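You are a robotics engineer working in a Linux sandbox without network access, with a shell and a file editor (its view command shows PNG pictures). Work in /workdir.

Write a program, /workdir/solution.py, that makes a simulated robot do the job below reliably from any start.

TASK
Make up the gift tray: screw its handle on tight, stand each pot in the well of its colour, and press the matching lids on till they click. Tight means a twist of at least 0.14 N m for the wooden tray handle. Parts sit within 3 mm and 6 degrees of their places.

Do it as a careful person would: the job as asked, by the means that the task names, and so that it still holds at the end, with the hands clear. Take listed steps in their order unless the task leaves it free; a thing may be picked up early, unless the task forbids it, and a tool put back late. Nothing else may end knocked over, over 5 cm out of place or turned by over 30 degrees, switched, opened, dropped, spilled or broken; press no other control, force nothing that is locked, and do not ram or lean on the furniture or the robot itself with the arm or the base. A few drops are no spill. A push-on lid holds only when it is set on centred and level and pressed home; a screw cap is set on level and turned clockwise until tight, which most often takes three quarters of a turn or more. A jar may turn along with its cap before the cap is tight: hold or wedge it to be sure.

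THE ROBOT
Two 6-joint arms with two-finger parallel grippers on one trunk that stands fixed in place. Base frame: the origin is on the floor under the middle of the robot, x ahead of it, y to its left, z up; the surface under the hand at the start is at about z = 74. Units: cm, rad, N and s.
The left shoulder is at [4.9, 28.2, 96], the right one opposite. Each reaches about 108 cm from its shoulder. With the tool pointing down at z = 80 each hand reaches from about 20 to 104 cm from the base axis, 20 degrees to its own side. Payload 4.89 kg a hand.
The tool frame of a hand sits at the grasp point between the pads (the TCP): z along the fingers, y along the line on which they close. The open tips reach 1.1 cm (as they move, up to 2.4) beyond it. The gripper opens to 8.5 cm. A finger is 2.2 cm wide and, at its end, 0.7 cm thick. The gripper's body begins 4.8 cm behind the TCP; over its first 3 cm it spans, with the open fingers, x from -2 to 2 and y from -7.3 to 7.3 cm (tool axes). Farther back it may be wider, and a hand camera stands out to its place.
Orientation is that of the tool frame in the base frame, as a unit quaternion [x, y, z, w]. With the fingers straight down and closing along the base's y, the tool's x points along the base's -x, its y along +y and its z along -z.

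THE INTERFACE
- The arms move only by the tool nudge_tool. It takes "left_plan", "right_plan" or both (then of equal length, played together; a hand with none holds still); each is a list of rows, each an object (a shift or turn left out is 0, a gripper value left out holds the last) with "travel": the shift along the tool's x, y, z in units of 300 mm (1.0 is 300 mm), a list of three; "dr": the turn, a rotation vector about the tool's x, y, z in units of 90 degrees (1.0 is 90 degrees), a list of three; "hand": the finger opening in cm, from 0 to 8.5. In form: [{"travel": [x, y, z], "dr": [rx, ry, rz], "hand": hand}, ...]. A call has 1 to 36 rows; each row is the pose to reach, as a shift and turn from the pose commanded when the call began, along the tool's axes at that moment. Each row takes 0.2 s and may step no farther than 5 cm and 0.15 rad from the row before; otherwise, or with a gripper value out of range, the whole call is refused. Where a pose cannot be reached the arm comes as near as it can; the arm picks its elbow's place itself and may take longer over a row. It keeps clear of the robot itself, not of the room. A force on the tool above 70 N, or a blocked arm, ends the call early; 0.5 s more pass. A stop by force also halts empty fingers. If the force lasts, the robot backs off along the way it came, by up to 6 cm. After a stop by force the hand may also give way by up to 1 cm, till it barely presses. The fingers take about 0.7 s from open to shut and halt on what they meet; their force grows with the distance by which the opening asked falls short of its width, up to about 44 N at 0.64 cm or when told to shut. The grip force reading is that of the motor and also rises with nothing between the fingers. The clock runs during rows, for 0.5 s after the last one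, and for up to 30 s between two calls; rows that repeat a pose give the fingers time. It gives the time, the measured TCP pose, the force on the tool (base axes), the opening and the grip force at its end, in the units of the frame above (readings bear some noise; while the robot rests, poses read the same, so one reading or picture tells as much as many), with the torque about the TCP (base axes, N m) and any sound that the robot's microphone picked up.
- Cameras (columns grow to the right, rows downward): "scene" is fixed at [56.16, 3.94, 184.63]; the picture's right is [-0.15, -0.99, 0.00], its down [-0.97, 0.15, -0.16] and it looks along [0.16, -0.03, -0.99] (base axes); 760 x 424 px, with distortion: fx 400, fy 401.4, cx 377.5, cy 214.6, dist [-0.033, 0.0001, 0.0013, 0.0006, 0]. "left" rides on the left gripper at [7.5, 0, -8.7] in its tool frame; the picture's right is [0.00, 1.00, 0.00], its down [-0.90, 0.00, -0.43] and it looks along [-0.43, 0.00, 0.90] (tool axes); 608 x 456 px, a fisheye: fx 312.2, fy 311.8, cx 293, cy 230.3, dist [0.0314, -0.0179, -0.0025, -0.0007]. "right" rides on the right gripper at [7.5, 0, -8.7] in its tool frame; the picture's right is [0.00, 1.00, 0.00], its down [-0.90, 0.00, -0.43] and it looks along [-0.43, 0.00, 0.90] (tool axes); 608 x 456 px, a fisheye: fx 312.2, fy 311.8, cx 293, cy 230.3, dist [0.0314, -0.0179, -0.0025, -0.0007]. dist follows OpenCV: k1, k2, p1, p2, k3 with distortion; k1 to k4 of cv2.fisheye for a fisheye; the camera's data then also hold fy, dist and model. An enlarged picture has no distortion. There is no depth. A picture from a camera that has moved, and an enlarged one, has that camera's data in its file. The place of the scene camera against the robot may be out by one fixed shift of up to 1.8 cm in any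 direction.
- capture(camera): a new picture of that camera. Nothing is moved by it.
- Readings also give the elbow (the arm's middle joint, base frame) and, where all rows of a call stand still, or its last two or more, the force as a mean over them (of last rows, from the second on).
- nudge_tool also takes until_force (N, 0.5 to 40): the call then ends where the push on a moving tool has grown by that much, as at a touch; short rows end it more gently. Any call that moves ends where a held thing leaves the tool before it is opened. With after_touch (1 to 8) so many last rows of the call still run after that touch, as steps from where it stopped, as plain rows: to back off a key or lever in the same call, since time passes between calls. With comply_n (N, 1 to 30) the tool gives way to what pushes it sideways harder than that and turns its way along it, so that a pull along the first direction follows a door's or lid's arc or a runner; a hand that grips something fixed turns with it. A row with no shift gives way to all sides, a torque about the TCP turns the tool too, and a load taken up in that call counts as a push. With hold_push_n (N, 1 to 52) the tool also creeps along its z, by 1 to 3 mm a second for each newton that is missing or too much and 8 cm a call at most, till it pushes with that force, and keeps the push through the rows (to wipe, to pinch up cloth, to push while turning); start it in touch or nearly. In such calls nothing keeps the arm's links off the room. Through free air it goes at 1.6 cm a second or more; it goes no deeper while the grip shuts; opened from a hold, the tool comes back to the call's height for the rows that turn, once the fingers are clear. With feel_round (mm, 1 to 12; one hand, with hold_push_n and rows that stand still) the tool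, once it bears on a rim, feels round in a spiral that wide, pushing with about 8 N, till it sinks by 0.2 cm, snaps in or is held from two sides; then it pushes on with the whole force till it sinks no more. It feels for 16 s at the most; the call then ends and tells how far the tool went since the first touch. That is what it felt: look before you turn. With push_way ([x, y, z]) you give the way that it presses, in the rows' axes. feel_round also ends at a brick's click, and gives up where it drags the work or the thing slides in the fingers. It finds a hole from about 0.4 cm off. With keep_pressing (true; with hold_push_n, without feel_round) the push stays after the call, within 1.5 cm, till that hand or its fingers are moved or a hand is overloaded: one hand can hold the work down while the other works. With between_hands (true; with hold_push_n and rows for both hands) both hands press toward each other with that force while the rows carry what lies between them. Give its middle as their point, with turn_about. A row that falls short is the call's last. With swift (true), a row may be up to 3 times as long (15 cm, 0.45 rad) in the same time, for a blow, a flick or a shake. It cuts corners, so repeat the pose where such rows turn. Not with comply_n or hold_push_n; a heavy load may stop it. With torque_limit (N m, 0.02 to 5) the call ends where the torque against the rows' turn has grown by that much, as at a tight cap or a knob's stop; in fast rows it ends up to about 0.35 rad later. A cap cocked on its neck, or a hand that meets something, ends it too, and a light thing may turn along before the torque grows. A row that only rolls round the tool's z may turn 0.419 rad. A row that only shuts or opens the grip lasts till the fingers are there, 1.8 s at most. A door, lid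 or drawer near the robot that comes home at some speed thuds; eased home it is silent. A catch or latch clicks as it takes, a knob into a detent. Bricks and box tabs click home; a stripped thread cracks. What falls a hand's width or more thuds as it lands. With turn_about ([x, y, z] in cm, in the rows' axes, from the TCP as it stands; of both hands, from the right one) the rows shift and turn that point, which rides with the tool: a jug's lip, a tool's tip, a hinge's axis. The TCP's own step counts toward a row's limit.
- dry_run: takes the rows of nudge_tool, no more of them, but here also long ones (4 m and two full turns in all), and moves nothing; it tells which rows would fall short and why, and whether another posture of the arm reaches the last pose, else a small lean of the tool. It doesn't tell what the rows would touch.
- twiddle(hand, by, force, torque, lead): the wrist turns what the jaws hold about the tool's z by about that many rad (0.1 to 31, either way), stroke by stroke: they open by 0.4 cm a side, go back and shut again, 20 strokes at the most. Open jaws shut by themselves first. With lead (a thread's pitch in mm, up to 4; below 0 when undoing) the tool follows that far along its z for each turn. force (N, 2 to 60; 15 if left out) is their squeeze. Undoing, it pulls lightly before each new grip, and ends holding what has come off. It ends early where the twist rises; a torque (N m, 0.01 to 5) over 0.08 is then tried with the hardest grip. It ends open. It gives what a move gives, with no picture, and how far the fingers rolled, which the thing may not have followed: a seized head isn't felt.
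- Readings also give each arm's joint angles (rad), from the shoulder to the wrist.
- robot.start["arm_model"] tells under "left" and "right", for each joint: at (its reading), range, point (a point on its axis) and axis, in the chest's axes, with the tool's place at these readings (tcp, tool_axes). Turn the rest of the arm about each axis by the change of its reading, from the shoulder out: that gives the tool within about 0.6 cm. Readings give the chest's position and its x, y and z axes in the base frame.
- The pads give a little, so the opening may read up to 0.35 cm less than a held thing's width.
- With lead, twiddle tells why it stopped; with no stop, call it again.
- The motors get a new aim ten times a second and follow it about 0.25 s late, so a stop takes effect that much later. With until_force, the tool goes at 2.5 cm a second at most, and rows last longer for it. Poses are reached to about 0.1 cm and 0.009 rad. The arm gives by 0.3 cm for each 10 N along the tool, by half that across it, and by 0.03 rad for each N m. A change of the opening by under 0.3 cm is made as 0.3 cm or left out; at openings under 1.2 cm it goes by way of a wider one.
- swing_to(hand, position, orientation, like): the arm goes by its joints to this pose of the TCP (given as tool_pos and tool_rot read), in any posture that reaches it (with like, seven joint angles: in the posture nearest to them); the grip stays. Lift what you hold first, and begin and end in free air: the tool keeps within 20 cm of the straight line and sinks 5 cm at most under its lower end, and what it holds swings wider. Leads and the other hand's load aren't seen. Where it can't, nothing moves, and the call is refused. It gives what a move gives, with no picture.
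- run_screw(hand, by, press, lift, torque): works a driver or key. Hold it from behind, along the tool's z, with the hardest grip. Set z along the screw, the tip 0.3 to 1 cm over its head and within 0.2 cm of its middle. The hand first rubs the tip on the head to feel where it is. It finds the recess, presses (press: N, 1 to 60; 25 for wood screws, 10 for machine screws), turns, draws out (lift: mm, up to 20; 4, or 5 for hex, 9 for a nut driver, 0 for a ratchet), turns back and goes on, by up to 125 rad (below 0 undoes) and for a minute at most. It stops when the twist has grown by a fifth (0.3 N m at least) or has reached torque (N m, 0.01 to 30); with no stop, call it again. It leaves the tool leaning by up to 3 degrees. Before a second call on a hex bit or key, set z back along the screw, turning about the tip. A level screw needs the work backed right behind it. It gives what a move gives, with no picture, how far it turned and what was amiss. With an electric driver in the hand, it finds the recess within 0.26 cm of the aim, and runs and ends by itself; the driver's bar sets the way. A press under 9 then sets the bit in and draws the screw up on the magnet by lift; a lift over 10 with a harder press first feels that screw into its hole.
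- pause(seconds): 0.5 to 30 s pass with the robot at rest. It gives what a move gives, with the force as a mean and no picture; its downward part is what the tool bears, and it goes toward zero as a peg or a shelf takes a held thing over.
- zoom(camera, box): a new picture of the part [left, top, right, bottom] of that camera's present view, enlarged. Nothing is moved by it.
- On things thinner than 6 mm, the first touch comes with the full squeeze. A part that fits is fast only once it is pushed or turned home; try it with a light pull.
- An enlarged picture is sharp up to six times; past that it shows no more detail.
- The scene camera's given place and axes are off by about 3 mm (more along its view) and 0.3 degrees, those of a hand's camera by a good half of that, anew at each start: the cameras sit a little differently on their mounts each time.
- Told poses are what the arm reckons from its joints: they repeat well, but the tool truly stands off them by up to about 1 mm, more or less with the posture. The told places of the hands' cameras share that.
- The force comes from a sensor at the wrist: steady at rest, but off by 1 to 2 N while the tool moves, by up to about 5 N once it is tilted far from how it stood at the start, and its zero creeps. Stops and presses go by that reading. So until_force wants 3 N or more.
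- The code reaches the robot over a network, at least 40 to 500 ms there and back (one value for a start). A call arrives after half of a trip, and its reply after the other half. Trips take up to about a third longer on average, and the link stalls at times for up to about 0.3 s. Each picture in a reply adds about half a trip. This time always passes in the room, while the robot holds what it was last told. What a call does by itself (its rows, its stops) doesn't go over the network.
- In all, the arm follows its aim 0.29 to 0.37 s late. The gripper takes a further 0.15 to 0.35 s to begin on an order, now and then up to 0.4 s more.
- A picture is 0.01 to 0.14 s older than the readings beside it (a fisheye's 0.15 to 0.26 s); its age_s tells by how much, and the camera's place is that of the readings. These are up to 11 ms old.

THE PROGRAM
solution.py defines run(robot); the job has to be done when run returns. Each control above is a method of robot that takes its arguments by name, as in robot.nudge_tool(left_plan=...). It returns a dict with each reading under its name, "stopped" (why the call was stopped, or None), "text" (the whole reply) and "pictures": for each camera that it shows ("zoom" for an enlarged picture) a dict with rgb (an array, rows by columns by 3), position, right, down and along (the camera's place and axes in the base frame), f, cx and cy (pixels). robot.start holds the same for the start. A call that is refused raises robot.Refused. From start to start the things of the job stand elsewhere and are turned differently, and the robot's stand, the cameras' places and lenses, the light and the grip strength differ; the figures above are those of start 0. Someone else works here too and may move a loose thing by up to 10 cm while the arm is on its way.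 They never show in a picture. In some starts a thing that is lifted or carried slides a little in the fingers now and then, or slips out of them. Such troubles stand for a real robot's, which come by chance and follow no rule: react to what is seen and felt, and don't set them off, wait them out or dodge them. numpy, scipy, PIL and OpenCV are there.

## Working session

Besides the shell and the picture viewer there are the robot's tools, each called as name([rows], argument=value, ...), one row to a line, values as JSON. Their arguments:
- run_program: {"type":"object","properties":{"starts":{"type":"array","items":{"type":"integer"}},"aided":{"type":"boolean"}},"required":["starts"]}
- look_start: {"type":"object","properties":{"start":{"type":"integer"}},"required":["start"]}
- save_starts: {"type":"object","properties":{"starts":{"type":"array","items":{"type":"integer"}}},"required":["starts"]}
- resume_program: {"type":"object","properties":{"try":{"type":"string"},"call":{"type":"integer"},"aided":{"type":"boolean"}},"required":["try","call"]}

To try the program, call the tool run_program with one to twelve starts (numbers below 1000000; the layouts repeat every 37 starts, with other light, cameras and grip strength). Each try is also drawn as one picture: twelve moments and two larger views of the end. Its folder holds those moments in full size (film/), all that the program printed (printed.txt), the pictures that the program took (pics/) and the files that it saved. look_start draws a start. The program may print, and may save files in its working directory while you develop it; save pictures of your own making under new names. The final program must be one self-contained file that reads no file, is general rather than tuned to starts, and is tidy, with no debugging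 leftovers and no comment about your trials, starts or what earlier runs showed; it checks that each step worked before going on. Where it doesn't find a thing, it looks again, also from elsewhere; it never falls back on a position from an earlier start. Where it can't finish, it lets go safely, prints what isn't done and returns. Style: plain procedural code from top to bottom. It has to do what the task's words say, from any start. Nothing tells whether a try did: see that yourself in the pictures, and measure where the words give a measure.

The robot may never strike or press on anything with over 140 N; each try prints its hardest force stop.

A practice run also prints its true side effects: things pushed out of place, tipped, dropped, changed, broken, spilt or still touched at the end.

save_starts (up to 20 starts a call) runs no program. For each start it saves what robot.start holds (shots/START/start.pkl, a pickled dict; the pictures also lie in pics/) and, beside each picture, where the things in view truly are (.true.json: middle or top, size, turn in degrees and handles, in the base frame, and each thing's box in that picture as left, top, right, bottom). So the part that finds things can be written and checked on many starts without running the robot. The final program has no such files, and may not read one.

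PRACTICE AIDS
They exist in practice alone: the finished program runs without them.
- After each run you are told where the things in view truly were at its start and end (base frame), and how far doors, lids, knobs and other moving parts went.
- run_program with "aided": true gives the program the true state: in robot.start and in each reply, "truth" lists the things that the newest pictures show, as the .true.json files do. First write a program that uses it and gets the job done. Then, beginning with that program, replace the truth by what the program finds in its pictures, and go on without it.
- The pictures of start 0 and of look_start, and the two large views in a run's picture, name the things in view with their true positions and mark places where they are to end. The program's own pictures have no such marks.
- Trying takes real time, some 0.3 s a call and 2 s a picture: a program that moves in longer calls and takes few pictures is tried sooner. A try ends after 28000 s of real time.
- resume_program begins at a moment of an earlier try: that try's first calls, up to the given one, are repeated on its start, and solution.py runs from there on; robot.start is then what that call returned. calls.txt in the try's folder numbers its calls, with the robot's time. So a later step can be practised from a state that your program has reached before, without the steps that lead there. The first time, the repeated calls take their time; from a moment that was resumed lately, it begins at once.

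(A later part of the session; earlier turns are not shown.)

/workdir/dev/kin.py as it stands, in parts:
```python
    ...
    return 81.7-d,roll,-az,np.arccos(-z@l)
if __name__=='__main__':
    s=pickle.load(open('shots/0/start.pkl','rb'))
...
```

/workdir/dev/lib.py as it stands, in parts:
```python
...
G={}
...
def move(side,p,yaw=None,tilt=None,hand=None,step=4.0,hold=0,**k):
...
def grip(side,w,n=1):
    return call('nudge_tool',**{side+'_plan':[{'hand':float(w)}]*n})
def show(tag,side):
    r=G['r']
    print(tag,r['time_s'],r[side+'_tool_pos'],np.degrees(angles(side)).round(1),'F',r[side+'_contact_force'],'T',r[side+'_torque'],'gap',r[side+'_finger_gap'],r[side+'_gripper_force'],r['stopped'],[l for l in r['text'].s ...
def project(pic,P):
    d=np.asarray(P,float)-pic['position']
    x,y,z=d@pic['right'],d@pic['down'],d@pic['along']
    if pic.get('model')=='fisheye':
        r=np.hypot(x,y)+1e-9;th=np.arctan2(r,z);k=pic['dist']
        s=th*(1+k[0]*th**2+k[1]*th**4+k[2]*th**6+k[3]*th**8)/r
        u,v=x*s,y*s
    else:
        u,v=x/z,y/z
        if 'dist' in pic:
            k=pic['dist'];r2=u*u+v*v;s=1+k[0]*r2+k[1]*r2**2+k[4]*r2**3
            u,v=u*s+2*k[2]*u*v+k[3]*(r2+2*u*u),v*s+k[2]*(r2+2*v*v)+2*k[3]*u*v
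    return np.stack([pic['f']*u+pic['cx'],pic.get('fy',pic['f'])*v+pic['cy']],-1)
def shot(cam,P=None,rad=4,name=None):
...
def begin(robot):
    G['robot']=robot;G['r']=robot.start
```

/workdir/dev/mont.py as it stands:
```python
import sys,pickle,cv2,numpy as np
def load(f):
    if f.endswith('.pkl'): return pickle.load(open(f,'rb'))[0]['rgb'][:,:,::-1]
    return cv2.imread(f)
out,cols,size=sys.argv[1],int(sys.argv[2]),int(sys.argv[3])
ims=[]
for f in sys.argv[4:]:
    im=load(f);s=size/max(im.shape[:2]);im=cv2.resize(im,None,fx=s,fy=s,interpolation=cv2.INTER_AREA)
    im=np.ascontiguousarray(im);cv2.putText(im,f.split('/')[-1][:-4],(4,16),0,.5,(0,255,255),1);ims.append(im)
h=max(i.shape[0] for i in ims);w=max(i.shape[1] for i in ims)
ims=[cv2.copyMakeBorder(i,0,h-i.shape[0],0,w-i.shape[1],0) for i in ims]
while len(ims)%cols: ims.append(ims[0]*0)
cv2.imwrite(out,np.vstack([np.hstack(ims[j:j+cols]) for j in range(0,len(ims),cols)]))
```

View /workdir/tmp/a.png

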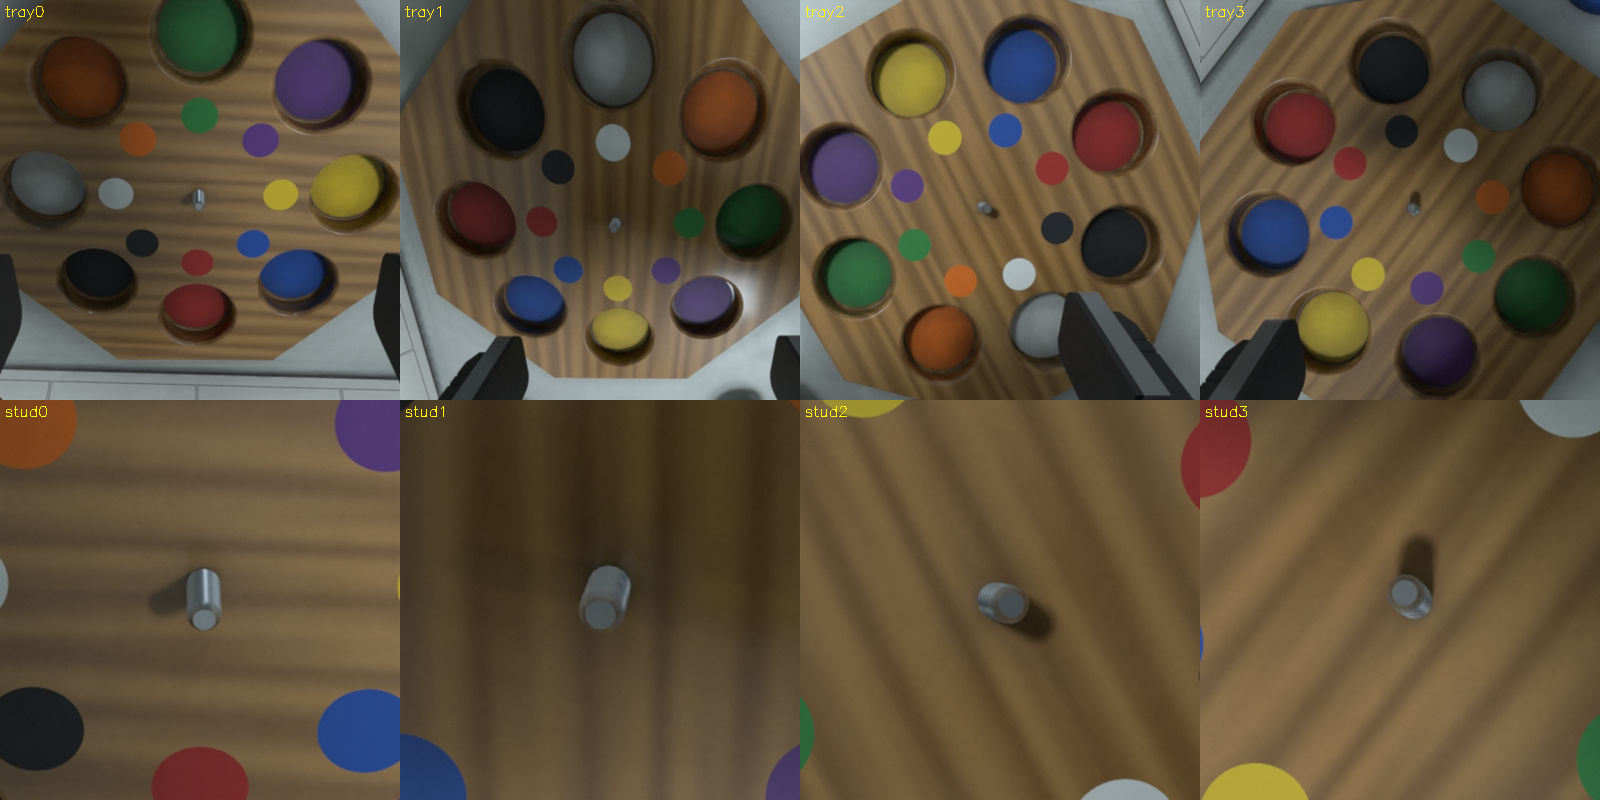

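View /workdir/tmp/b.png

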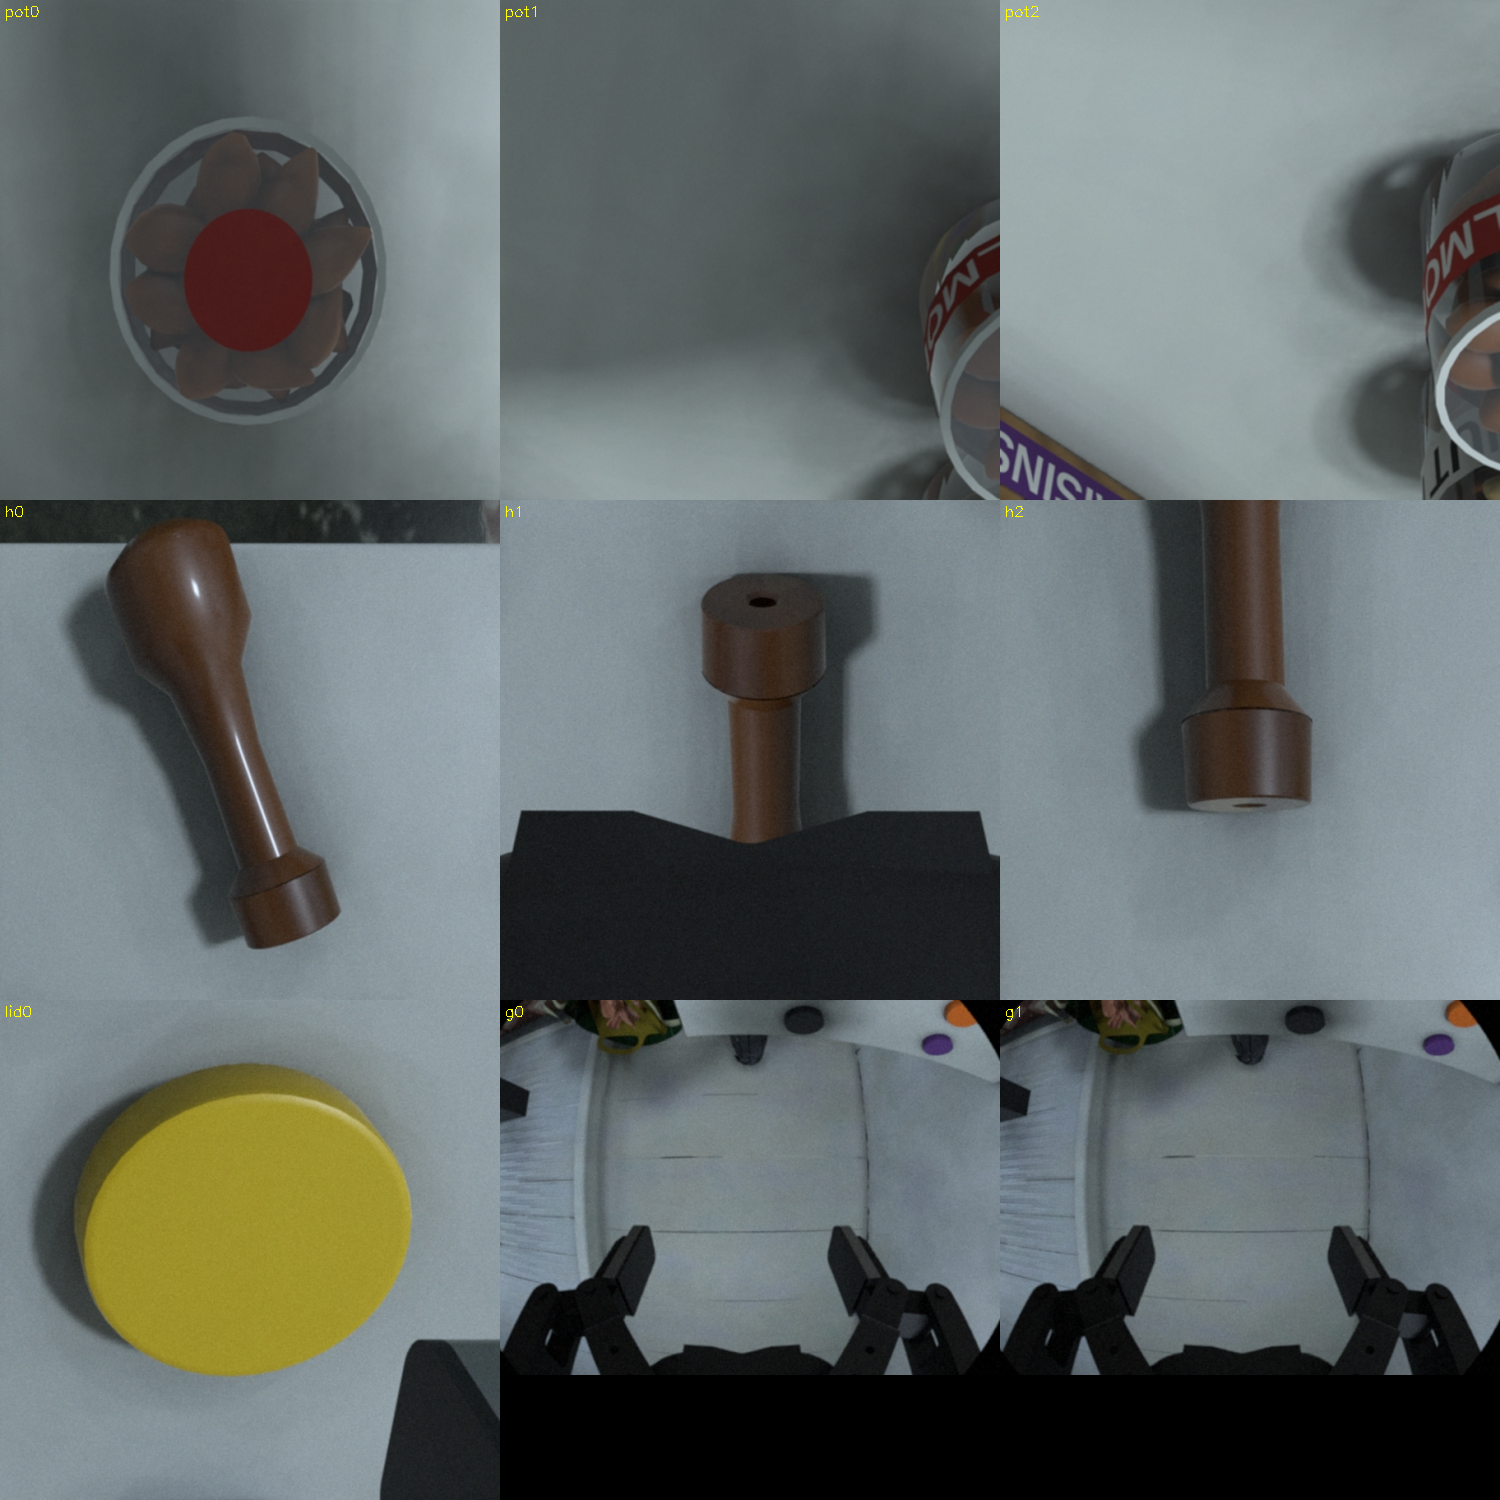

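```bash
cd /workdir; cat > dev/geo.py <<'EOF'
import sys; sys.path.insert(0,'dev')
from lib import *
from scipy.optimize import least_squares
from scipy.ndimage import gaussian_filter1d
def load(f): return pickle.load(open(f,'rb'))[0]
def sample(pic,uv):
    uv=uv.astype(np.float32)
    return cv2.remap(pic['rgb'].astype(np.float32),uv[...,0],uv[...,1],cv2.INTER_LINEAR,borderValue=(np.nan,)*3)
def circ(c,r,n=60):
    a=np.arange(n)*2*np.pi/n
    return np.asarray(c)+r*np.stack([np.cos(a),np.sin(a),0*a],-1), np.stack([-np.sin(a),np.cos(a),0*a],-1)
def edges(pic,P,T,reach):
    u=project(pic,P);t=project(pic,P+.01*T)-u;t/=np.linalg.norm(t,axis=1)[:,None];n=t[:,::-1]*[1,-1]
    o=np.arange(-reach,reach+.1,.5)
    pr=sample(pic,u[:,None]+o[None,:,None]*n[:,None])
    g=np.linalg.norm(gaussian_filter1d(pr,2.5,axis=1,order=1),axis=2)
    ok=np.isfinite(g).all(1);g=np.nan_to_num(g)
    k=np.clip(g.argmax(1),1,len(o)-2);i=np.arange(len(k))
    a,b,c=g[i,k-1],g[i,k],g[i,k+1]
    d=o[k]+.25*np.clip((a-c)/(a-2*b+c-1e-9),-2,2)
    return u+d[:,None]*n,n,ok&(b>1)
def cam(pic,d):
    B=np.stack([pic['right'],pic['down'],pic['along']],1)
    B2=B@Rot.from_rotvec(d[3:]).as_matrix()
    return dict(pic,position=pic['position']+B@d[:3],right=B2[:,0],down=B2[:,1],along=B2[:,2])
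def ortho(pic,c,half,res=.02):
    a=np.arange(-half,half,res)
    X,Y=np.meshgrid(a,-a)
    return np.nan_to_num(sample(pic,project(pic,np.stack([X+c[0],Y+c[1],0*X+c[2]],-1)))).astype(np.uint8)
def fit(pics,model,x0,reaches,prior=None):
    x=np.array(x0,float)
    for reach in reaches:
        obs=[edges(*m,reach) for m in model(x)]
        def res(x):
            out=[(((project(m[0],m[1])-q)*n).sum(1))[ok] for m,(q,n,ok) in zip(model(x),obs)]
            if prior: out.append(prior(x))
            return np.concatenate(out)
        s=least_squares(res,x,loss='cauchy',f_scale=reach/8);x=s.x
    return x,np.median(abs(s.fun))
if __name__=='__main__':
    R='runs/003_start0/'
    pics=[load(R+f'tray{i}.pkl') for i in range(4)]
    def dots(x):
        L=[circ([x[0]+x[4]*np.cos(x[3]+k*np.pi/4),x[1]+x[4]*np.sin(x[3]+k*np.pi/4),x[2]],x[5],30) for k in range(8)]
        return np.vstack([l[0] for l in L]),np.vstack([l[1] for l in L])
    x,e=fit(pics,lambda x:[(cam(p,x[6:12]),*dots(x)) for p in pics],[85.1,.3,76,np.radians(-1),4.4,.9,0,0,0,0,0,0],[20,14,8,5,5],lambda x:x[6:12]/[.2,.2,.2,.003,.003,.003])
    print(x.round(4),e); d=x[6:12]; np.save('tmp/d.npy',x)
    for p in pics:
        y,e=fit(pics,lambda y:[(cam(p,d),*dots([*y,*x[4:6]]))],x[:4],[8,5]);print(y.round(3),e)
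    def wells(y):
        L=[circ([x[0]+y[0]*np.cos(x[3]+k*np.pi/4),x[1]+y[0]*np.sin(x[3]+k*np.pi/4),y[2]],y[1],30) for k in range(8)]
        return np.vstack([l[0] for l in L]),np.vstack([l[1] for l in L])
    print('floor',fit(pics,lambda y:[(cam(p,d),*wells(y)) for p in pics],[8.3,2.0,75],[20,14,8,5,5]))
    ims=[ortho(cam(pics[2],d),[x[0],x[1],x[2]],13.5,.03)]
    cv2.imwrite('tmp/a.png',ims[0][:,:,::-1])
    st=[load(R+f'stud{i}.pkl') for i in range(4)]
    print('stud top',fit(st,lambda y:[(cam(p,d),*circ(y[:3],y[3])) for p in st],[x[0],x[1],77.4,.14],[14,8,5,5]))
    p=cam(load(R+'pot0.pkl'),d)
    y,e=fit([p],lambda y:[(p,*circ([y[0],y[1],78.2],y[2]))],[66.7,13.1,1.1],[30,14,8,5]);print('disc',y,e)
    o=ortho(p,[y[0],y[1],78.2],3,.01);cv2.imwrite('tmp/b.png',o[:,:,::-1])
    pol=cv2.warpPolar(o.astype(np.float32),(300,360),(300,300),300,cv2.INTER_LINEAR).mean(2)
    print([(r,int(np.median(pol[:,r]))) for r in range(205,250,2)])
EOF
python3 dev/geo.py
```

```text
[ 8.50287e+01  1.69100e-01  7.60070e+01 -2.02000e-02  4.54120e+00
  9.54100e-01 -1.12400e-01 -2.01500e-01  1.60600e-01 -7.60000e-03
  4.80000e-03  6.70000e-03] 0.21373320088808678
[ 8.5046e+01  1.6100e-01  7.5972e+01 -2.0000e-02] 0.1797710616886345
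[ 8.5024e+01  1.7300e-01  7.6002e+01 -1.9000e-02] 0.20802269193834966
[ 8.5031e+01  1.7500e-01  7.6039e+01 -2.1000e-02] 0.18183602597777185
[ 8.5028e+01  1.7300e-01  7.6004e+01 -2.0000e-02] 0.19440734317035363
floor (array([ 8.56290079,  2.10411562, 74.74930816]), np.float64(0.7235441126808418))
stud top (array([85.03754655,  0.18114591, 77.33234531,  0.2008297 ]), np.float64(1.1207842528127925))
disc [66.56479022 13.0273502   1.10419488] 0.04308006885745385
[(205, 59), (207, 59), (209, 59), (211, 59), (213, 60), (215, 59), (217, 60), (219, 73), (221, 88), (223, 98), (225, 100), (227, 100), (229, 100), (231, 100), (233, 100), (235, 100), (237, 94), (239, 80), (241, 77), (243, 77), (245, 77), (247, 77), (249, 77)]
```

View /workdir/tmp/a.png

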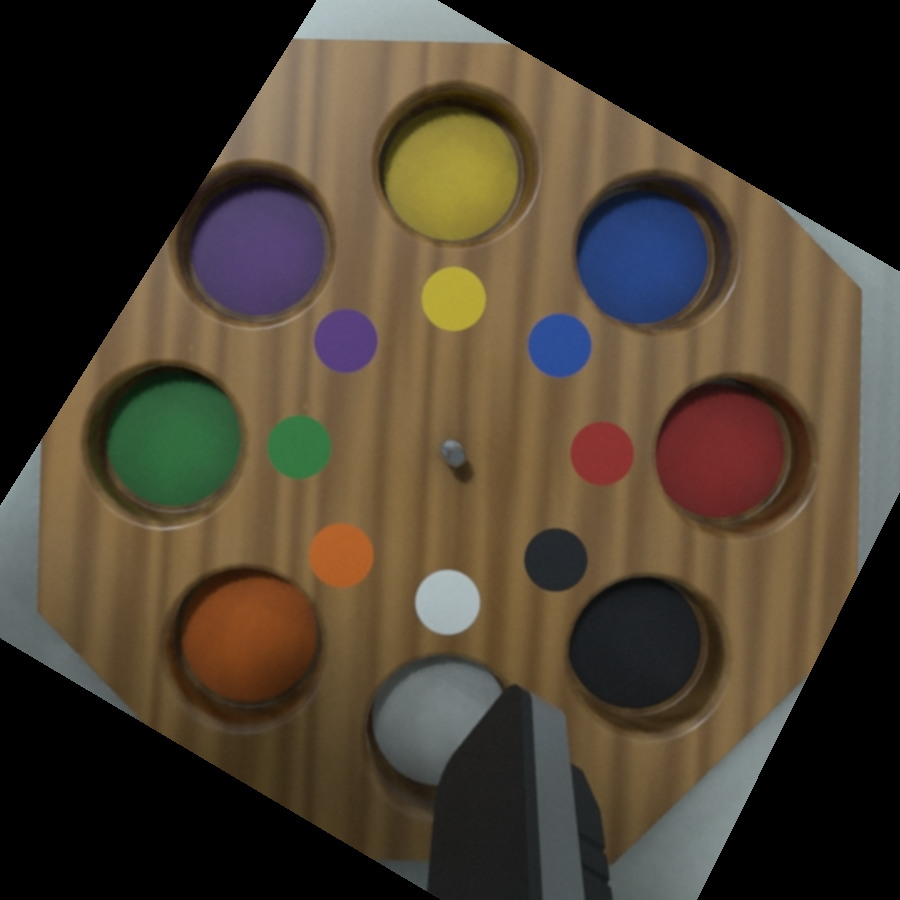

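```bash
cd /workdir; cat > dev/orth.py <<'EOF'
import sys; sys.path.insert(0,'dev')
from geo import *
ims=[]
for i in [0,1,2,3,6,7,8,10,13,14,18,19]:
    p=pickle.load(open(f'shots/{i}/start.pkl','rb'))['pictures']['scene']
    X,Y=np.meshgrid(np.arange(140,45,-.28),np.arange(70,-70,-.28),indexing='ij')
    im=np.nan_to_num(sample(p,project(p,np.stack([X,Y,0*X+74],-1)))).astype(np.uint8)[:,:,::-1].copy()
    for x in range(50,140,10): cv2.putText(im,str(x),(0,int((140-x)/.28)+3),0,.3,(0,255,255)); im[int((140-x)/.28),20::12]=(0,255,255)
    for y in range(-60,70,20): cv2.putText(im,str(y),(int((70-y)/.28)-8,335),0,.3,(0,255,255)); im[::12,int((70-y)/.28)]=(0,255,255)
    cv2.putText(im,str(i),(30,20),0,.7,(0,0,255),2);ims.append(im)
cv2.imwrite('tmp/a.png',np.vstack([np.hstack(ims[j:j+3]) for j in range(0,12,3)]))
EOF
python3 dev/orth.py
```

```text
(no output)
```

View /workdir/tmp/a.png

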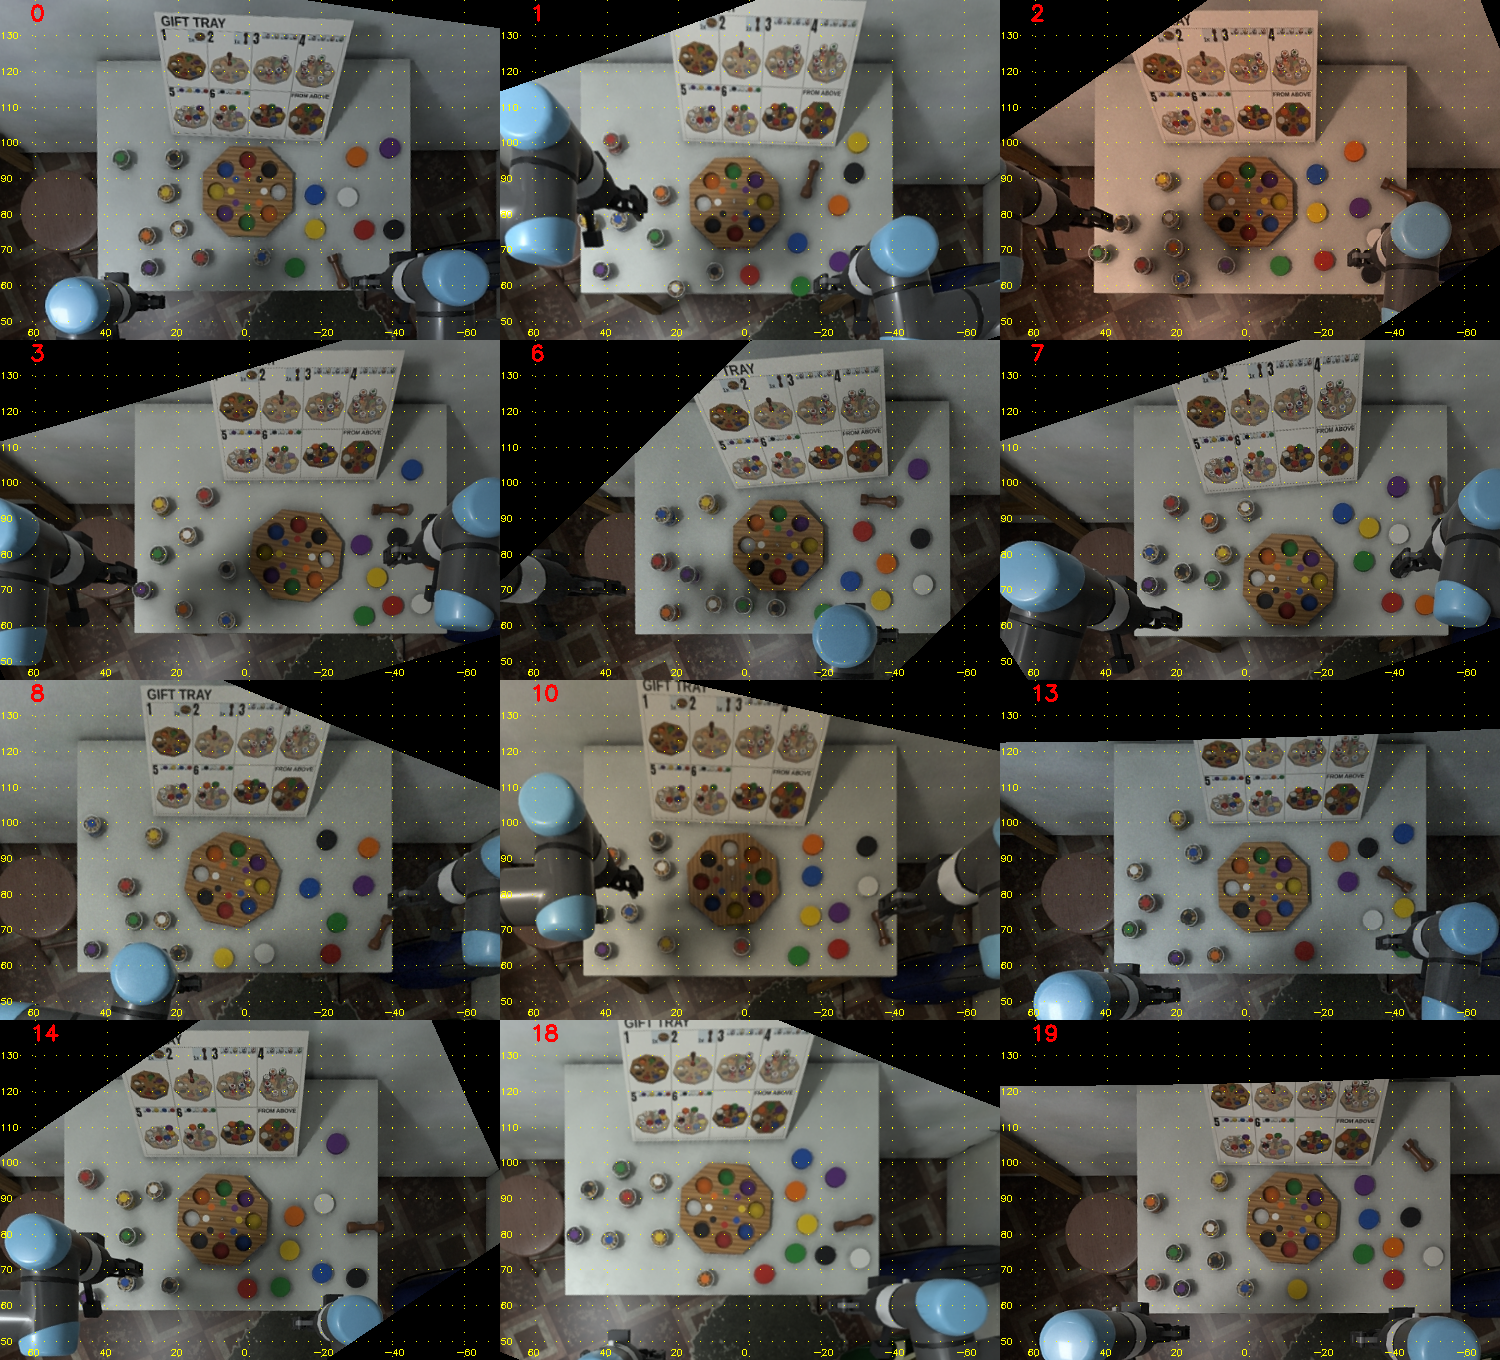

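```bash
cd /workdir; cat > dev/exp2.py <<'EOF'
def run(robot):
    begin(robot)
    rd=np.radians
    move('left',[62,8,92],rd(90),0)
    move('right',[64,-28,103],rd(90),rd(-64.6)); 
    shot('right',[62,8,102],18,name='g0')
    move('left',[62,8,92],rd(0),0)
    shot('right',[62,8,102],18,name='g1')
    move('left',[62,8,92],rd(90),0,hand=5.4)
    shot('right',[62,8,97],11,name='g2')
    grip('left',0,4)
    shot('right',[62,8,97],11,name='g3')
    move('right',[45,-45,103],0,0)
    move('left',[62,38,80],0,0)
    for w in (0,2,3.2,4.7,5.4,6.4,7.4,8.5):
        grip('left',w,4)
        move('left',[62,38,77.2],0,0)
        move('left',[62,38,74.5],0,0,until_force=3,step=.15); show('touch %g'%w,'left')
        move('left',[62,38,78],0,0)
    # pot: purple at 64,26.9 -> well
    T=np.array([85.03,.17]);a=-0.02+rd(135)
    W=T+8.55*np.array([np.cos(a),np.sin(a)])
    move('left',[63.9,26.8,86],0,0,hand=6.5)
    move('left',[63.9,26.8,78.4],0,0,step=1.5);show('down','left')
    grip('left',4.4,4);show('grip','left')
    shot('left',[63.9,26.8,78.2],5,name='p0')
    move('left',[63.9,26.8,88],0,0);show('up','left')
    shot('left',[63.9,26.8,87.8],5,name='p1')
    move('left',[*W,88],a-rd(90),0);move('left',[*W,82],a-rd(90),0)
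    shot('left',[*W,79],6,name='p2')
    for z in np.arange(80.8,78.7,-.2):
        move('left',[*W,z],a-rd(90),0,hold=2);show('in','left')
        if G['r']['left_contact_force'][2]>8:break
    grip('left',6,4);show('open','left')
    move('left',[*W,86]);shot('left',[*W,78],5,name='p3')
    move('left',[45,45,100],0,0)
    # lid green at 64.3,-12.7
    move('right',[64.3,-12.7,86],rd(45),0,hand=7)
    move('right',[64.3,-12.7,76.3],step=1.5);show('down','right')
    grip('right',5,4);show('grip','right')
    shot('right',[64.3,-12.7,75],5,name='l0')
    move('right',[64.3,-12.7,88]);show('up','right')
    W=W+.1
    move('right',[*W,88],a-rd(90),0);move('right',[*W,83],a-rd(90),0);move('right',[*W,83],a-rd(90),0)
    shot('right',[*W,80],5,name='l1')
    for z in np.arange(81.6,78.7,-.15):
        move('right',[*W,z],a-rd(90),0,hold=2);show('on','right')
        if G['r']['right_contact_force'][2]>40:break
    shot('right',[*W,80],5,name='l2')
    grip('right',6.4,4);show('open','right')
    move('right',[*W,86]);shot('right',[*W,78],5,name='l3')
EOF
cat dev/lib.py dev/exp2.py > solution.py
```

```text
(no output)
```

run_program(starts=[0])

```text
start 0: the program ran to its end; ended at 158 s after 100 calls; force stops 0; side effects: none; picture: runs/004_start0/film.png
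truly, at the start (base frame, cm): wooden gift tray middle [85.1, 0.3, 75.7], turned 89.0 degrees; red band pot middle [66.7, 13.1, 76.1], turned 167.0 degrees; blue band pot middle [67.0, -3.4, 76.1], turned -91.0 degrees; yellow band pot middle [84.3, 22.2, 76.1], turned -45.0 degrees; purple band pot middle [64.0, 26.9, 76.1], turned -30.0 degrees; green band pot middle [93.6, 34.2, 76.1], turned -36.0 degrees; orange band pot middle [72.8, 27.5, 76.1], turned -176.0 degrees; white band pot middle [74.6, 18.9, 76.1], turned -15.0 degrees; black band pot middle [93.6, 20.0, 76.1], turned 19.0 degrees; red pot lid middle [74.6, -31.8, 74.6], turned 25.0 degrees; blue pot lid middle [84.3, -18.3, 74.6], turned 137.0 degrees; yellow pot lid middle [74.8, -18.3, 74.6], turned -45.0 degrees; purple pot lid middle [97.0, -39.0, 74.6], turned 146.0 degrees; green pot lid middle [64.3, -12.7, 74.6], turned 134.0 degrees; orange pot lid middle [94.7, -29.8, 74.6], turned 137.0 degrees; white pot lid middle [83.5, -27.3, 74.6], turned 24.0 degrees
truly, at the end (base frame, cm): wooden gift tray middle [85.1, 0.3, 75.7], turned 89.0 degrees; red band pot middle [66.7, 13.1, 76.1], turned 167.0 degrees; blue band pot middle [67.0, -3.4, 76.1], turned -91.0 degrees; yellow band pot middle [84.3, 22.2, 76.1], turned -45.0 degrees; purple band pot middle [79.1, 6.4, 76.8], turned 13.0 degrees; green band pot middle [93.6, 34.2, 76.1], turned -36.0 degrees; orange band pot middle [72.8, 27.5, 76.1], turned -176.0 degrees; white band pot middle [74.6, 18.9, 76.1], turned -15.0 degrees; black band pot middle [93.6, 20.0, 76.1], turned 19.0 degrees; red pot lid middle [74.6, -31.8, 74.6], turned 25.0 degrees; blue pot lid middle [84.3, -18.3, 74.6], turned 137.0 degrees; yellow pot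 lid middle [74.8, -18.3, 74.6], turned -45.0 degrees; purple pot lid middle [97.0, -39.0, 74.6], turned 146.0 degrees; green pot lid middle [79.1, 6.4, 78.6], turned 132.0 degrees; orange pot lid middle [94.7, -29.8, 74.6], turned 137.0 degrees; white pot lid middle [83.5, -27.3, 74.6], turned 24.0 degrees
.7 -0.1] F [0.7, 0.0, 0.5] T [-0.02, 0.1, 0.02] gap 7.04 0.0 None []
grip 120.1 [64.28, -12.79, 76.35] [44.7 -0.1] F [0.1, 0.0, 0.8] T [-0.02, 0.02, 0.02] gap 5.44 21.2 None []
up 121.7 [64.3, -12.69, 87.95] [44.7 -0. ] F [-0.7, 0.5, 0.0] T [-0.09, -0.09, -0.01] gap 5.44 21.3 None []
on 127.6 [79.29, 6.43, 81.58] [44.2 -0.4] F [0.0, 0.5, 0.2] T [-0.07, 0.0, 0.02] gap 5.44 21.5 None []
on 128.9 [79.16, 6.48, 81.47] [43.7  0.3] F [-0.2, -0.7, 0.6] T [0.1, -0.03, 0.02] gap 5.44 21.1 None []
on 130.3 [79.18, 6.46, 81.26] [44.2 -0.1] F [-0.1, 0.4, 0.3] T [-0.06, -0.01, 0.04] gap 5.44 21.0 None []
on 131.7 [79.21, 6.36, 81.19] [43.7  0. ] F [-0.3, -0.1, 1.0] T [0.0, -0.04, 0.02] gap 5.44 21.3 None []
on 133.1 [79.26, 6.45, 80.97] [43.7  0.3] F [-0.6, 0.4, 0.7] T [-0.06, -0.09, 0.01] gap 5.44 21.0 None []
on 134.4 [79.18, 6.45, 80.86] [44.2 -0.1] F [0.0, -0.4, 0.4] T [0.05, 0.0, 0.0] gap 5.44 21.5 None []
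on 135.8 [79.17, 6.45, 80.7] [43.7  0. ] F [-0.2, 0.1, -0.2] T [-0.03, -0.01, 0.02] gap 5.44 21.7 None []
on 137.2 [79.29, 6.43, 80.54] [43.7 -0.1] F [-0.4, 0.6, 0.0] T [-0.1, -0.04, 0.01] gap 5.44 20.8 None []
on 138.6 [79.2, 6.46, 80.43] [44.2  0.3] F [-0.9, 0.1, -0.2] T [-0.01, -0.12, 0.02] gap 5.44 20.4 None []
on 139.9 [79.17, 6.39, 80.34] [43.8 -0.2] F [-0.1, -0.1, 2.4] T [-0.01, 0.04, 0.03] gap 5.44 20.8 None []
on 141.3 [79.2, 6.46, 80.34] [43.8 -0.2] F [-0.6, -0.5, 5.8] T [-0.01, 0.1, 0.01] gap 5.44 21.5 None []
on 142.7 [79.23, 6.48, 80.31] [43.8 -0.2] F [0.4, 0.0, 12.4] T [0.04, 0.12, 0.03] gap 5.44 21.3 None []
on 144.1 [79.25, 6.46, 79.97] [43.8 -0.2] F [-0.6, 0.6, 14.1] T [0.0, -0.09, 0.03] gap 5.44 21.8 None []
on 145.4 [79.26, 6.43, 79.59] [43.8  0. ] F [-0.8, 0.8, 14.4] T [-0.06, -0.09, 0.04] gap 5.44 21.0 None []
on 146.8 [79.24, 6.43, 79.48] [43.9  0.1] F [0.0, 0.8, 14.1] T [-0.02, -0.04, 0.04] gap 5.44 20.5 None []
on 148.2 [79.19, 6.42, 79.39] [43.8  0. ] F [1.7, 0.6, 14.6] T [-0.02, -0.04, 0.05] gap 5.44 20.0 None []
on 149.6 [79.17, 6.4, 79.2] [43.9  0.1] F [-0.6, 0.8, 14.2] T [-0.04, -0.09, 0.04] gap 5.41 20.6 None []
on 151.0 [79.21, 6.42, 78.96] [43.8  0.1] F [-0.6, -0.4, 14.1] T [-0.12, -0.04, 0.02] gap 5.41 20.0 None []
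on 152.3 [79.23, 6.45, 78.91] [43.8  0.1] F [-0.8, -0.3, 14.1] T [-0.14, -0.04, 0.02] gap 5.41 20.2 None []
on 153.7 [79.18, 6.46, 78.77] [44.2 -0.3] F [2.3, 1.0, 14.1] T [-0.05, -0.01, 0.03] gap 5.41 20.0 None []
open 156.3 [79.18, 6.44, 78.72] [44.2 -0.3] F [-0.6, 0.5, 1.1] T [-0.08, -0.09, 0.02] gap 6.4 0.1 None []
```

```bash
cd /workdir; R=runs/004_start0; head -24 $R/printed.txt; python3 dev/mont.py tmp/a.png 4 400 $R/g?.pkl $R/p?.pkl $R/l?.pkl
```

```text
touch 0 29.3 [62.06, 38.03, 76.39] [ 0.1 -0.2] F [-0.1, 0.4, 0.2] T [-0.06, -0.01, 0.0] gap 0.0 33.1 stopped in row 8 (left hand): the force on the tool changed by as much as was asked; the commanded pose now lies on the row's line, as far along as the tool got ["stopped in row 8 (left hand): the force on the tool changed by as much as was asked; the commanded pose now lies on the row's line, as far along as the tool got"]
touch 2 35.6 [62.03, 37.98, 76.41] [ 0.1 -0.1] F [-0.8, -0.5, 0.6] T [0.06, -0.17, 0.0] gap 1.98 0.1 stopped in row 8 (left hand): the force on the tool changed by as much as was asked; the commanded pose now lies on the row's line, as far along as the tool got ["stopped in row 8 (left hand): the force on the tool changed by as much as was asked; the commanded pose now lies on the row's line, as far along as the tool got"]
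touch 3.2 41.9 [61.97, 38.0, 76.34] [-0.2 -0.1] F [-0.3, 0.4, 0.0] T [-0.06, -0.02, -0.01] gap 3.2 0.5 stopped in row 9 (left hand): the force on the tool changed by as much as was asked; the commanded pose now lies on the row's line, as far along as the tool got ["stopped in row 9 (left hand): the force on the tool changed by as much as was asked; the commanded pose now lies on the row's line, as far along as the tool got"]
touch 4.7 48.4 [62.05, 37.99, 76.16] [ 0.1 -0.2] F [0.1, 0.5, 1.3] T [-0.07, -0.02, 0.02] gap 4.67 0.0 stopped in row 10 (left hand): the force on the tool changed by as much as was asked; the commanded pose now lies on the row's line, as far along as the tool got ["stopped in row 10 (left hand): the force on the tool changed by as much as was asked; the commanded pose now lies on the row's line, as far along as the tool got"]
touch 5.4 55.1 [62.02, 38.03, 76.01] [ 0.1 -0.1] F [-0.1, 0.3, 0.9] T [-0.04, -0.04, 0.02] gap 5.41 0.0 stopped in row 11 (left hand): the force on the tool changed by as much as was asked; the commanded pose now lies on the row's line, as far along as the tool got ["stopped in row 11 (left hand): the force on the tool changed by as much as was asked; the commanded pose now lies on the row's line, as far along as the tool got"]
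touch 6.4 62.3 [62.04, 38.01, 75.81] [0.1 0. ] F [-0.3, -0.8, 1.0] T [0.11, -0.04, 0.01] gap 6.4 0.1 stopped in row 12 (left hand): the force on the tool changed by as much as was asked; the commanded pose now lies on the row's line, as far along as the tool got ["stopped in row 12 (left hand): the force on the tool changed by as much as was asked; the commanded pose now lies on the row's line, as far along as the tool got"]
touch 7.4 69.7 [62.02, 38.05, 75.49] [ 0.1 -0. ] F [0.9, 1.0, 1.6] T [-0.1, 0.1, 0.0] gap 7.39 0.8 stopped in row 14 (left hand): the force on the tool changed by as much as was asked; the commanded pose now lies on the row's line, as far along as the tool got ["stopped in row 14 (left hand): the force on the tool changed by as much as was asked; the commanded pose now lies on the row's line, as far along as the tool got"]
touch 8.5 77.8 [61.95, 38.07, 75.06] [0.1 0.1] F [-0.1, 0.9, 1.6] T [-0.15, -0.05, 0.01] gap 8.51 0.0 stopped in row 17 (left hand): the force on the tool changed by as much as was asked; the commanded pose now lies on the row's line, as far along as the tool got ["stopped in row 17 (left hand): the force on the tool changed by as much as was asked; the commanded pose now lies on the row's line, as far along as the tool got"]
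down 82.3 [63.98, 26.8, 78.38] [-0.3  0.2] F [0.3, 0.2, 0.1] T [-0.02, 0.03, 0.01] gap 6.46 0.1 None []
grip 84.2 [63.98, 26.79, 78.39] [-0.3  0.1] F [-0.2, 0.2, 0.8] T [-0.04, -0.06, -0.01] gap 4.54 3.6 None []
up 85.8 [63.86, 26.88, 88.0] [ 0.1 -0.3] F [-0.1, -0.7, -0.4] T [0.09, 0.0, -0.02] gap 4.54 3.5 None []
in 90.9 [79.12, 6.33, 80.77] [44.2 -0.2] F [-0.1, -0.5, 0.4] T [0.07, 0.01, 0.01] gap 4.54 4.4 None []
in 92.2 [79.13, 6.36, 80.65] [43.7  0.1] F [0.4, 0.0, 0.1] T [0.02, 0.04, 0.0] gap 4.54 3.6 None []
in 93.6 [79.02, 6.36, 80.39] [43.7  0.1] F [-0.2, -0.1, -0.2] T [0.04, -0.04, -0.01] gap 4.54 4.1 None []
in 95.0 [79.11, 6.33, 80.16] [44.  -0.2] F [0.5, -0.4, 0.2] T [0.08, 0.06, -0.02] gap 4.54 3.9 None []
in 96.4 [79.13, 6.32, 80.06] [44.  -0.2] F [-0.1, -0.1, 0.0] T [0.02, -0.03, 0.0] gap 4.54 4.1 None []
in 97.8 [79.14, 6.33, 79.76] [43.6  0.1] F [-0.1, 0.0, 0.3] T [0.0, -0.02, 0.02] gap 4.54 4.3 None []
in 99.1 [79.07, 6.35, 79.6] [44.  -0.2] F [0.3, 0.4, -0.5] T [-0.08, 0.04, -0.02] gap 4.54 4.6 None []
in 100.5 [79.11, 6.35, 79.43] [43.7  0.3] F [0.0, 0.4, -0.2] T [-0.05, -0.03, -0.02] gap 4.54 4.1 None []
in 101.9 [79.12, 6.33, 79.22] [43.7 -0.1] F [0.0, -0.1, -0.2] T [0.0, 0.0, -0.01] gap 4.54 4.6 None []
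in 103.3 [79.13, 6.32, 79.05] [44.2  0.1] F [-0.3, 0.2, 2.3] T [0.01, -0.02, 0.01] gap 4.54 4.3 None []
in 104.6 [79.15, 6.32, 78.92] [43.9 -0.2] F [-1.1, 0.2, 4.6] T [0.04, -0.06, -0.02] gap 4.54 4.9 None []
open 107.0 [79.15, 6.32, 78.92] [43.9 -0.2] F [-0.3, -0.4, 0.6] T [0.05, -0.04, -0.04] gap 6.02 0.0 None []
down 117.5 [64.3, -12.7, 76.33] [44.7 -0.1] F [0.7, 0.0, 0.5] T [-0.02, 0.1, 0.02] gap 7.04 0.0 None []
```

View /workdir/tmp/a.png

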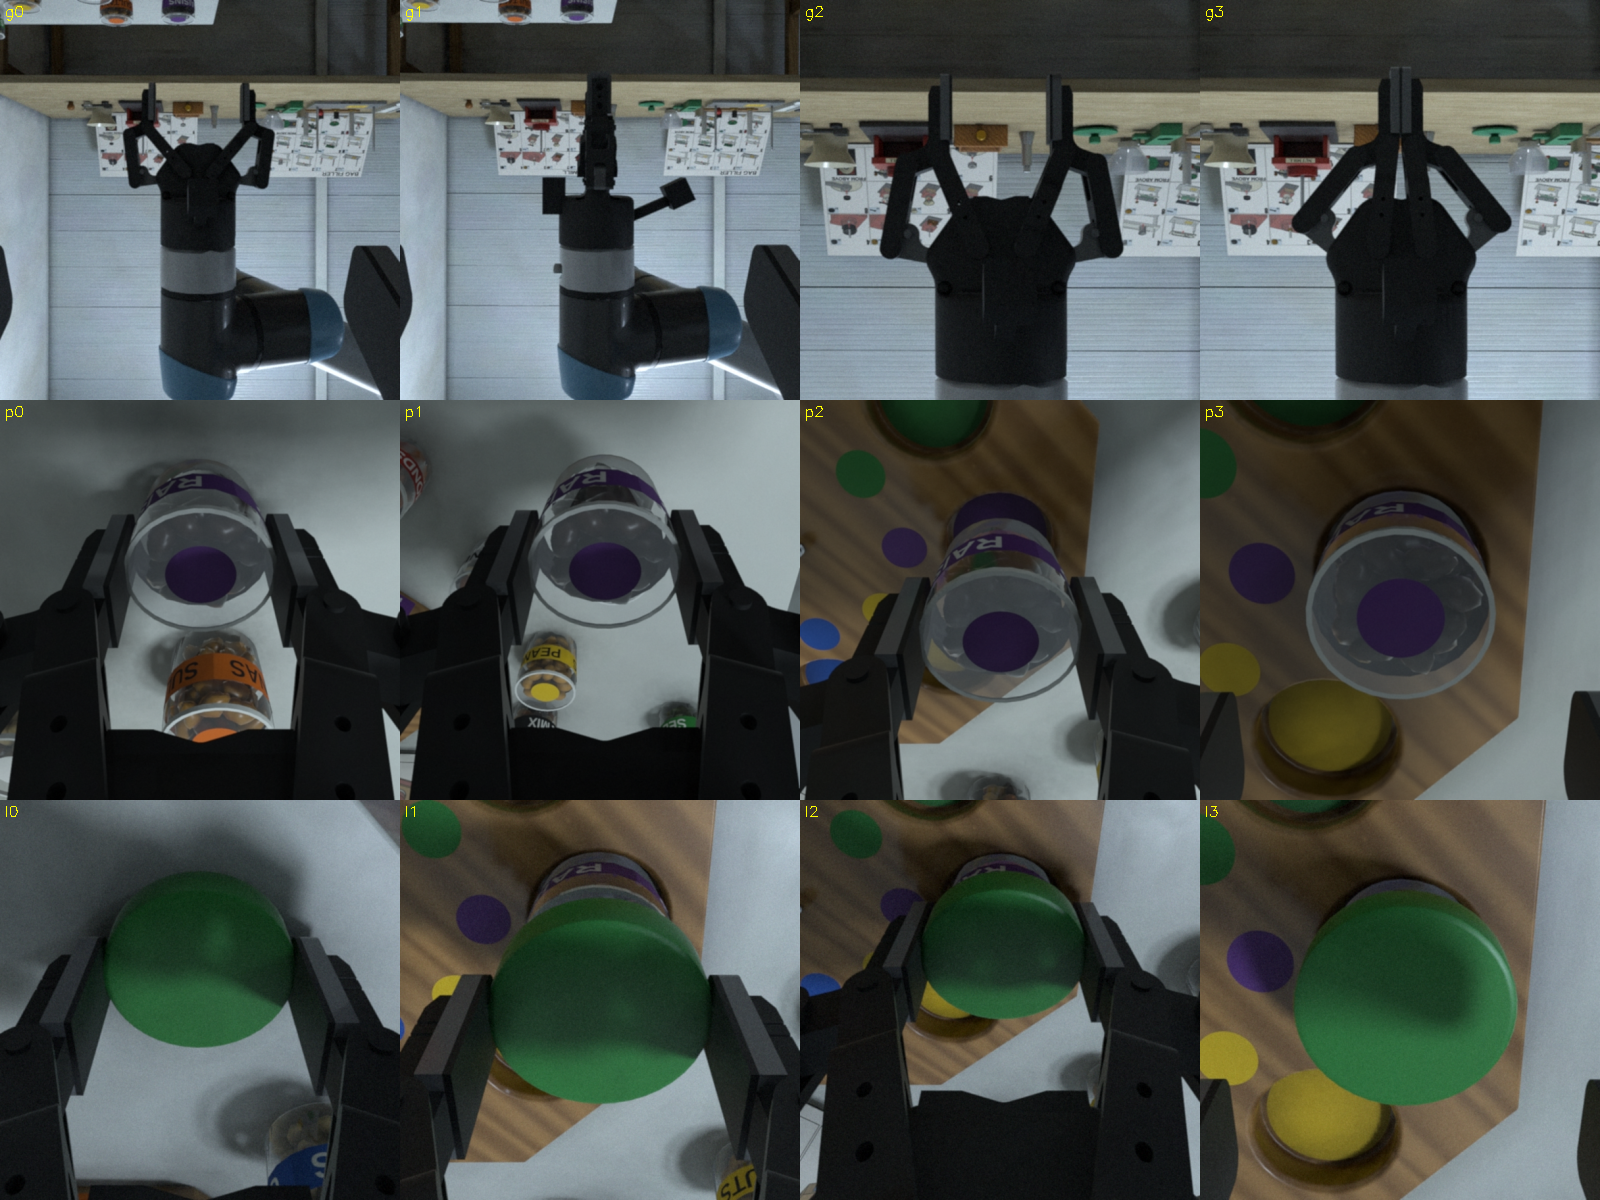

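```bash
cd /workdir; cat > dev/g.py <<'EOF'
import sys; sys.path.insert(0,'dev')
from geo import *
R='runs/004_start0/'
ims=[]
for n in ('g0','g1','g2'):
    p,r=pickle.load(open(R+n+'.pkl','rb'))
    c=np.array(r['left_tool_pos']);res=.035
    X,Z=np.meshgrid(np.arange(-10,8,res),np.arange(14,-3.5,-res))
    im=np.nan_to_num(sample(p,project(p,c+np.stack([X,0*X,Z],-1))))
    im=(255*(im/255)**.5).astype(np.uint8)[:,:,::-1].copy()
    for x in range(-9,8): im[::5,int((x+10)/res)]=(0,255,255) if x%5 else (0,0,255)
    for z in range(-3,14): im[int((14-z)/res),::5]=(0,255,255) if z%5 else (0,0,255)
    ims.append(im)
cv2.imwrite('tmp/a.png',np.hstack(ims))
R='runs/003_start0/'
p=load(R+'h0.pkl')
m=(p['rgb'][...,0].astype(int)-p['rgb'][...,2]>-3)
o=ortho(p,[63.5,-24,75.55],6,.02)
f=o.astype(float);b=(f[...,0]+8)/(f[...,2]+8)
mask=(b>1.08).astype(np.uint8)
n,lab,st,cen=cv2.connectedComponentsWithStats(cv2.morphologyEx(mask,cv2.MORPH_OPEN,np.ones((5,5))))
k=1+st[1:,4].argmax();ys,xs=np.nonzero(lab==k);P=np.stack([xs,ys],1)*1.;c=P.mean(0);u=np.linalg.svd(P-c,full_matrices=False)[2][0]
M=cv2.getRotationMatrix2D(tuple(c),np.degrees(np.arctan2(u[1],u[0])),1);M[:,2]+=[300,150]-c
im=cv2.warpAffine(o,M,(600,300));im=cv2.resize((255*(im/255)**.6).astype(np.uint8),None,fx=2,fy=2)[:,:,::-1].copy()
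for x in range(0,1200,100): im[::6,x]=(0,255,255)
for y in range(0,600,100): im[y,::6]=(0,255,255)
cv2.imwrite('tmp/b.png',im)
print(63.5-6+c[0]*.02,-24+6-c[1]*.02,u)
EOF
python3 dev/g.py
```

```text
62.48475102717781 -24.571227713068716 [-0.93867585  0.34480089]
```

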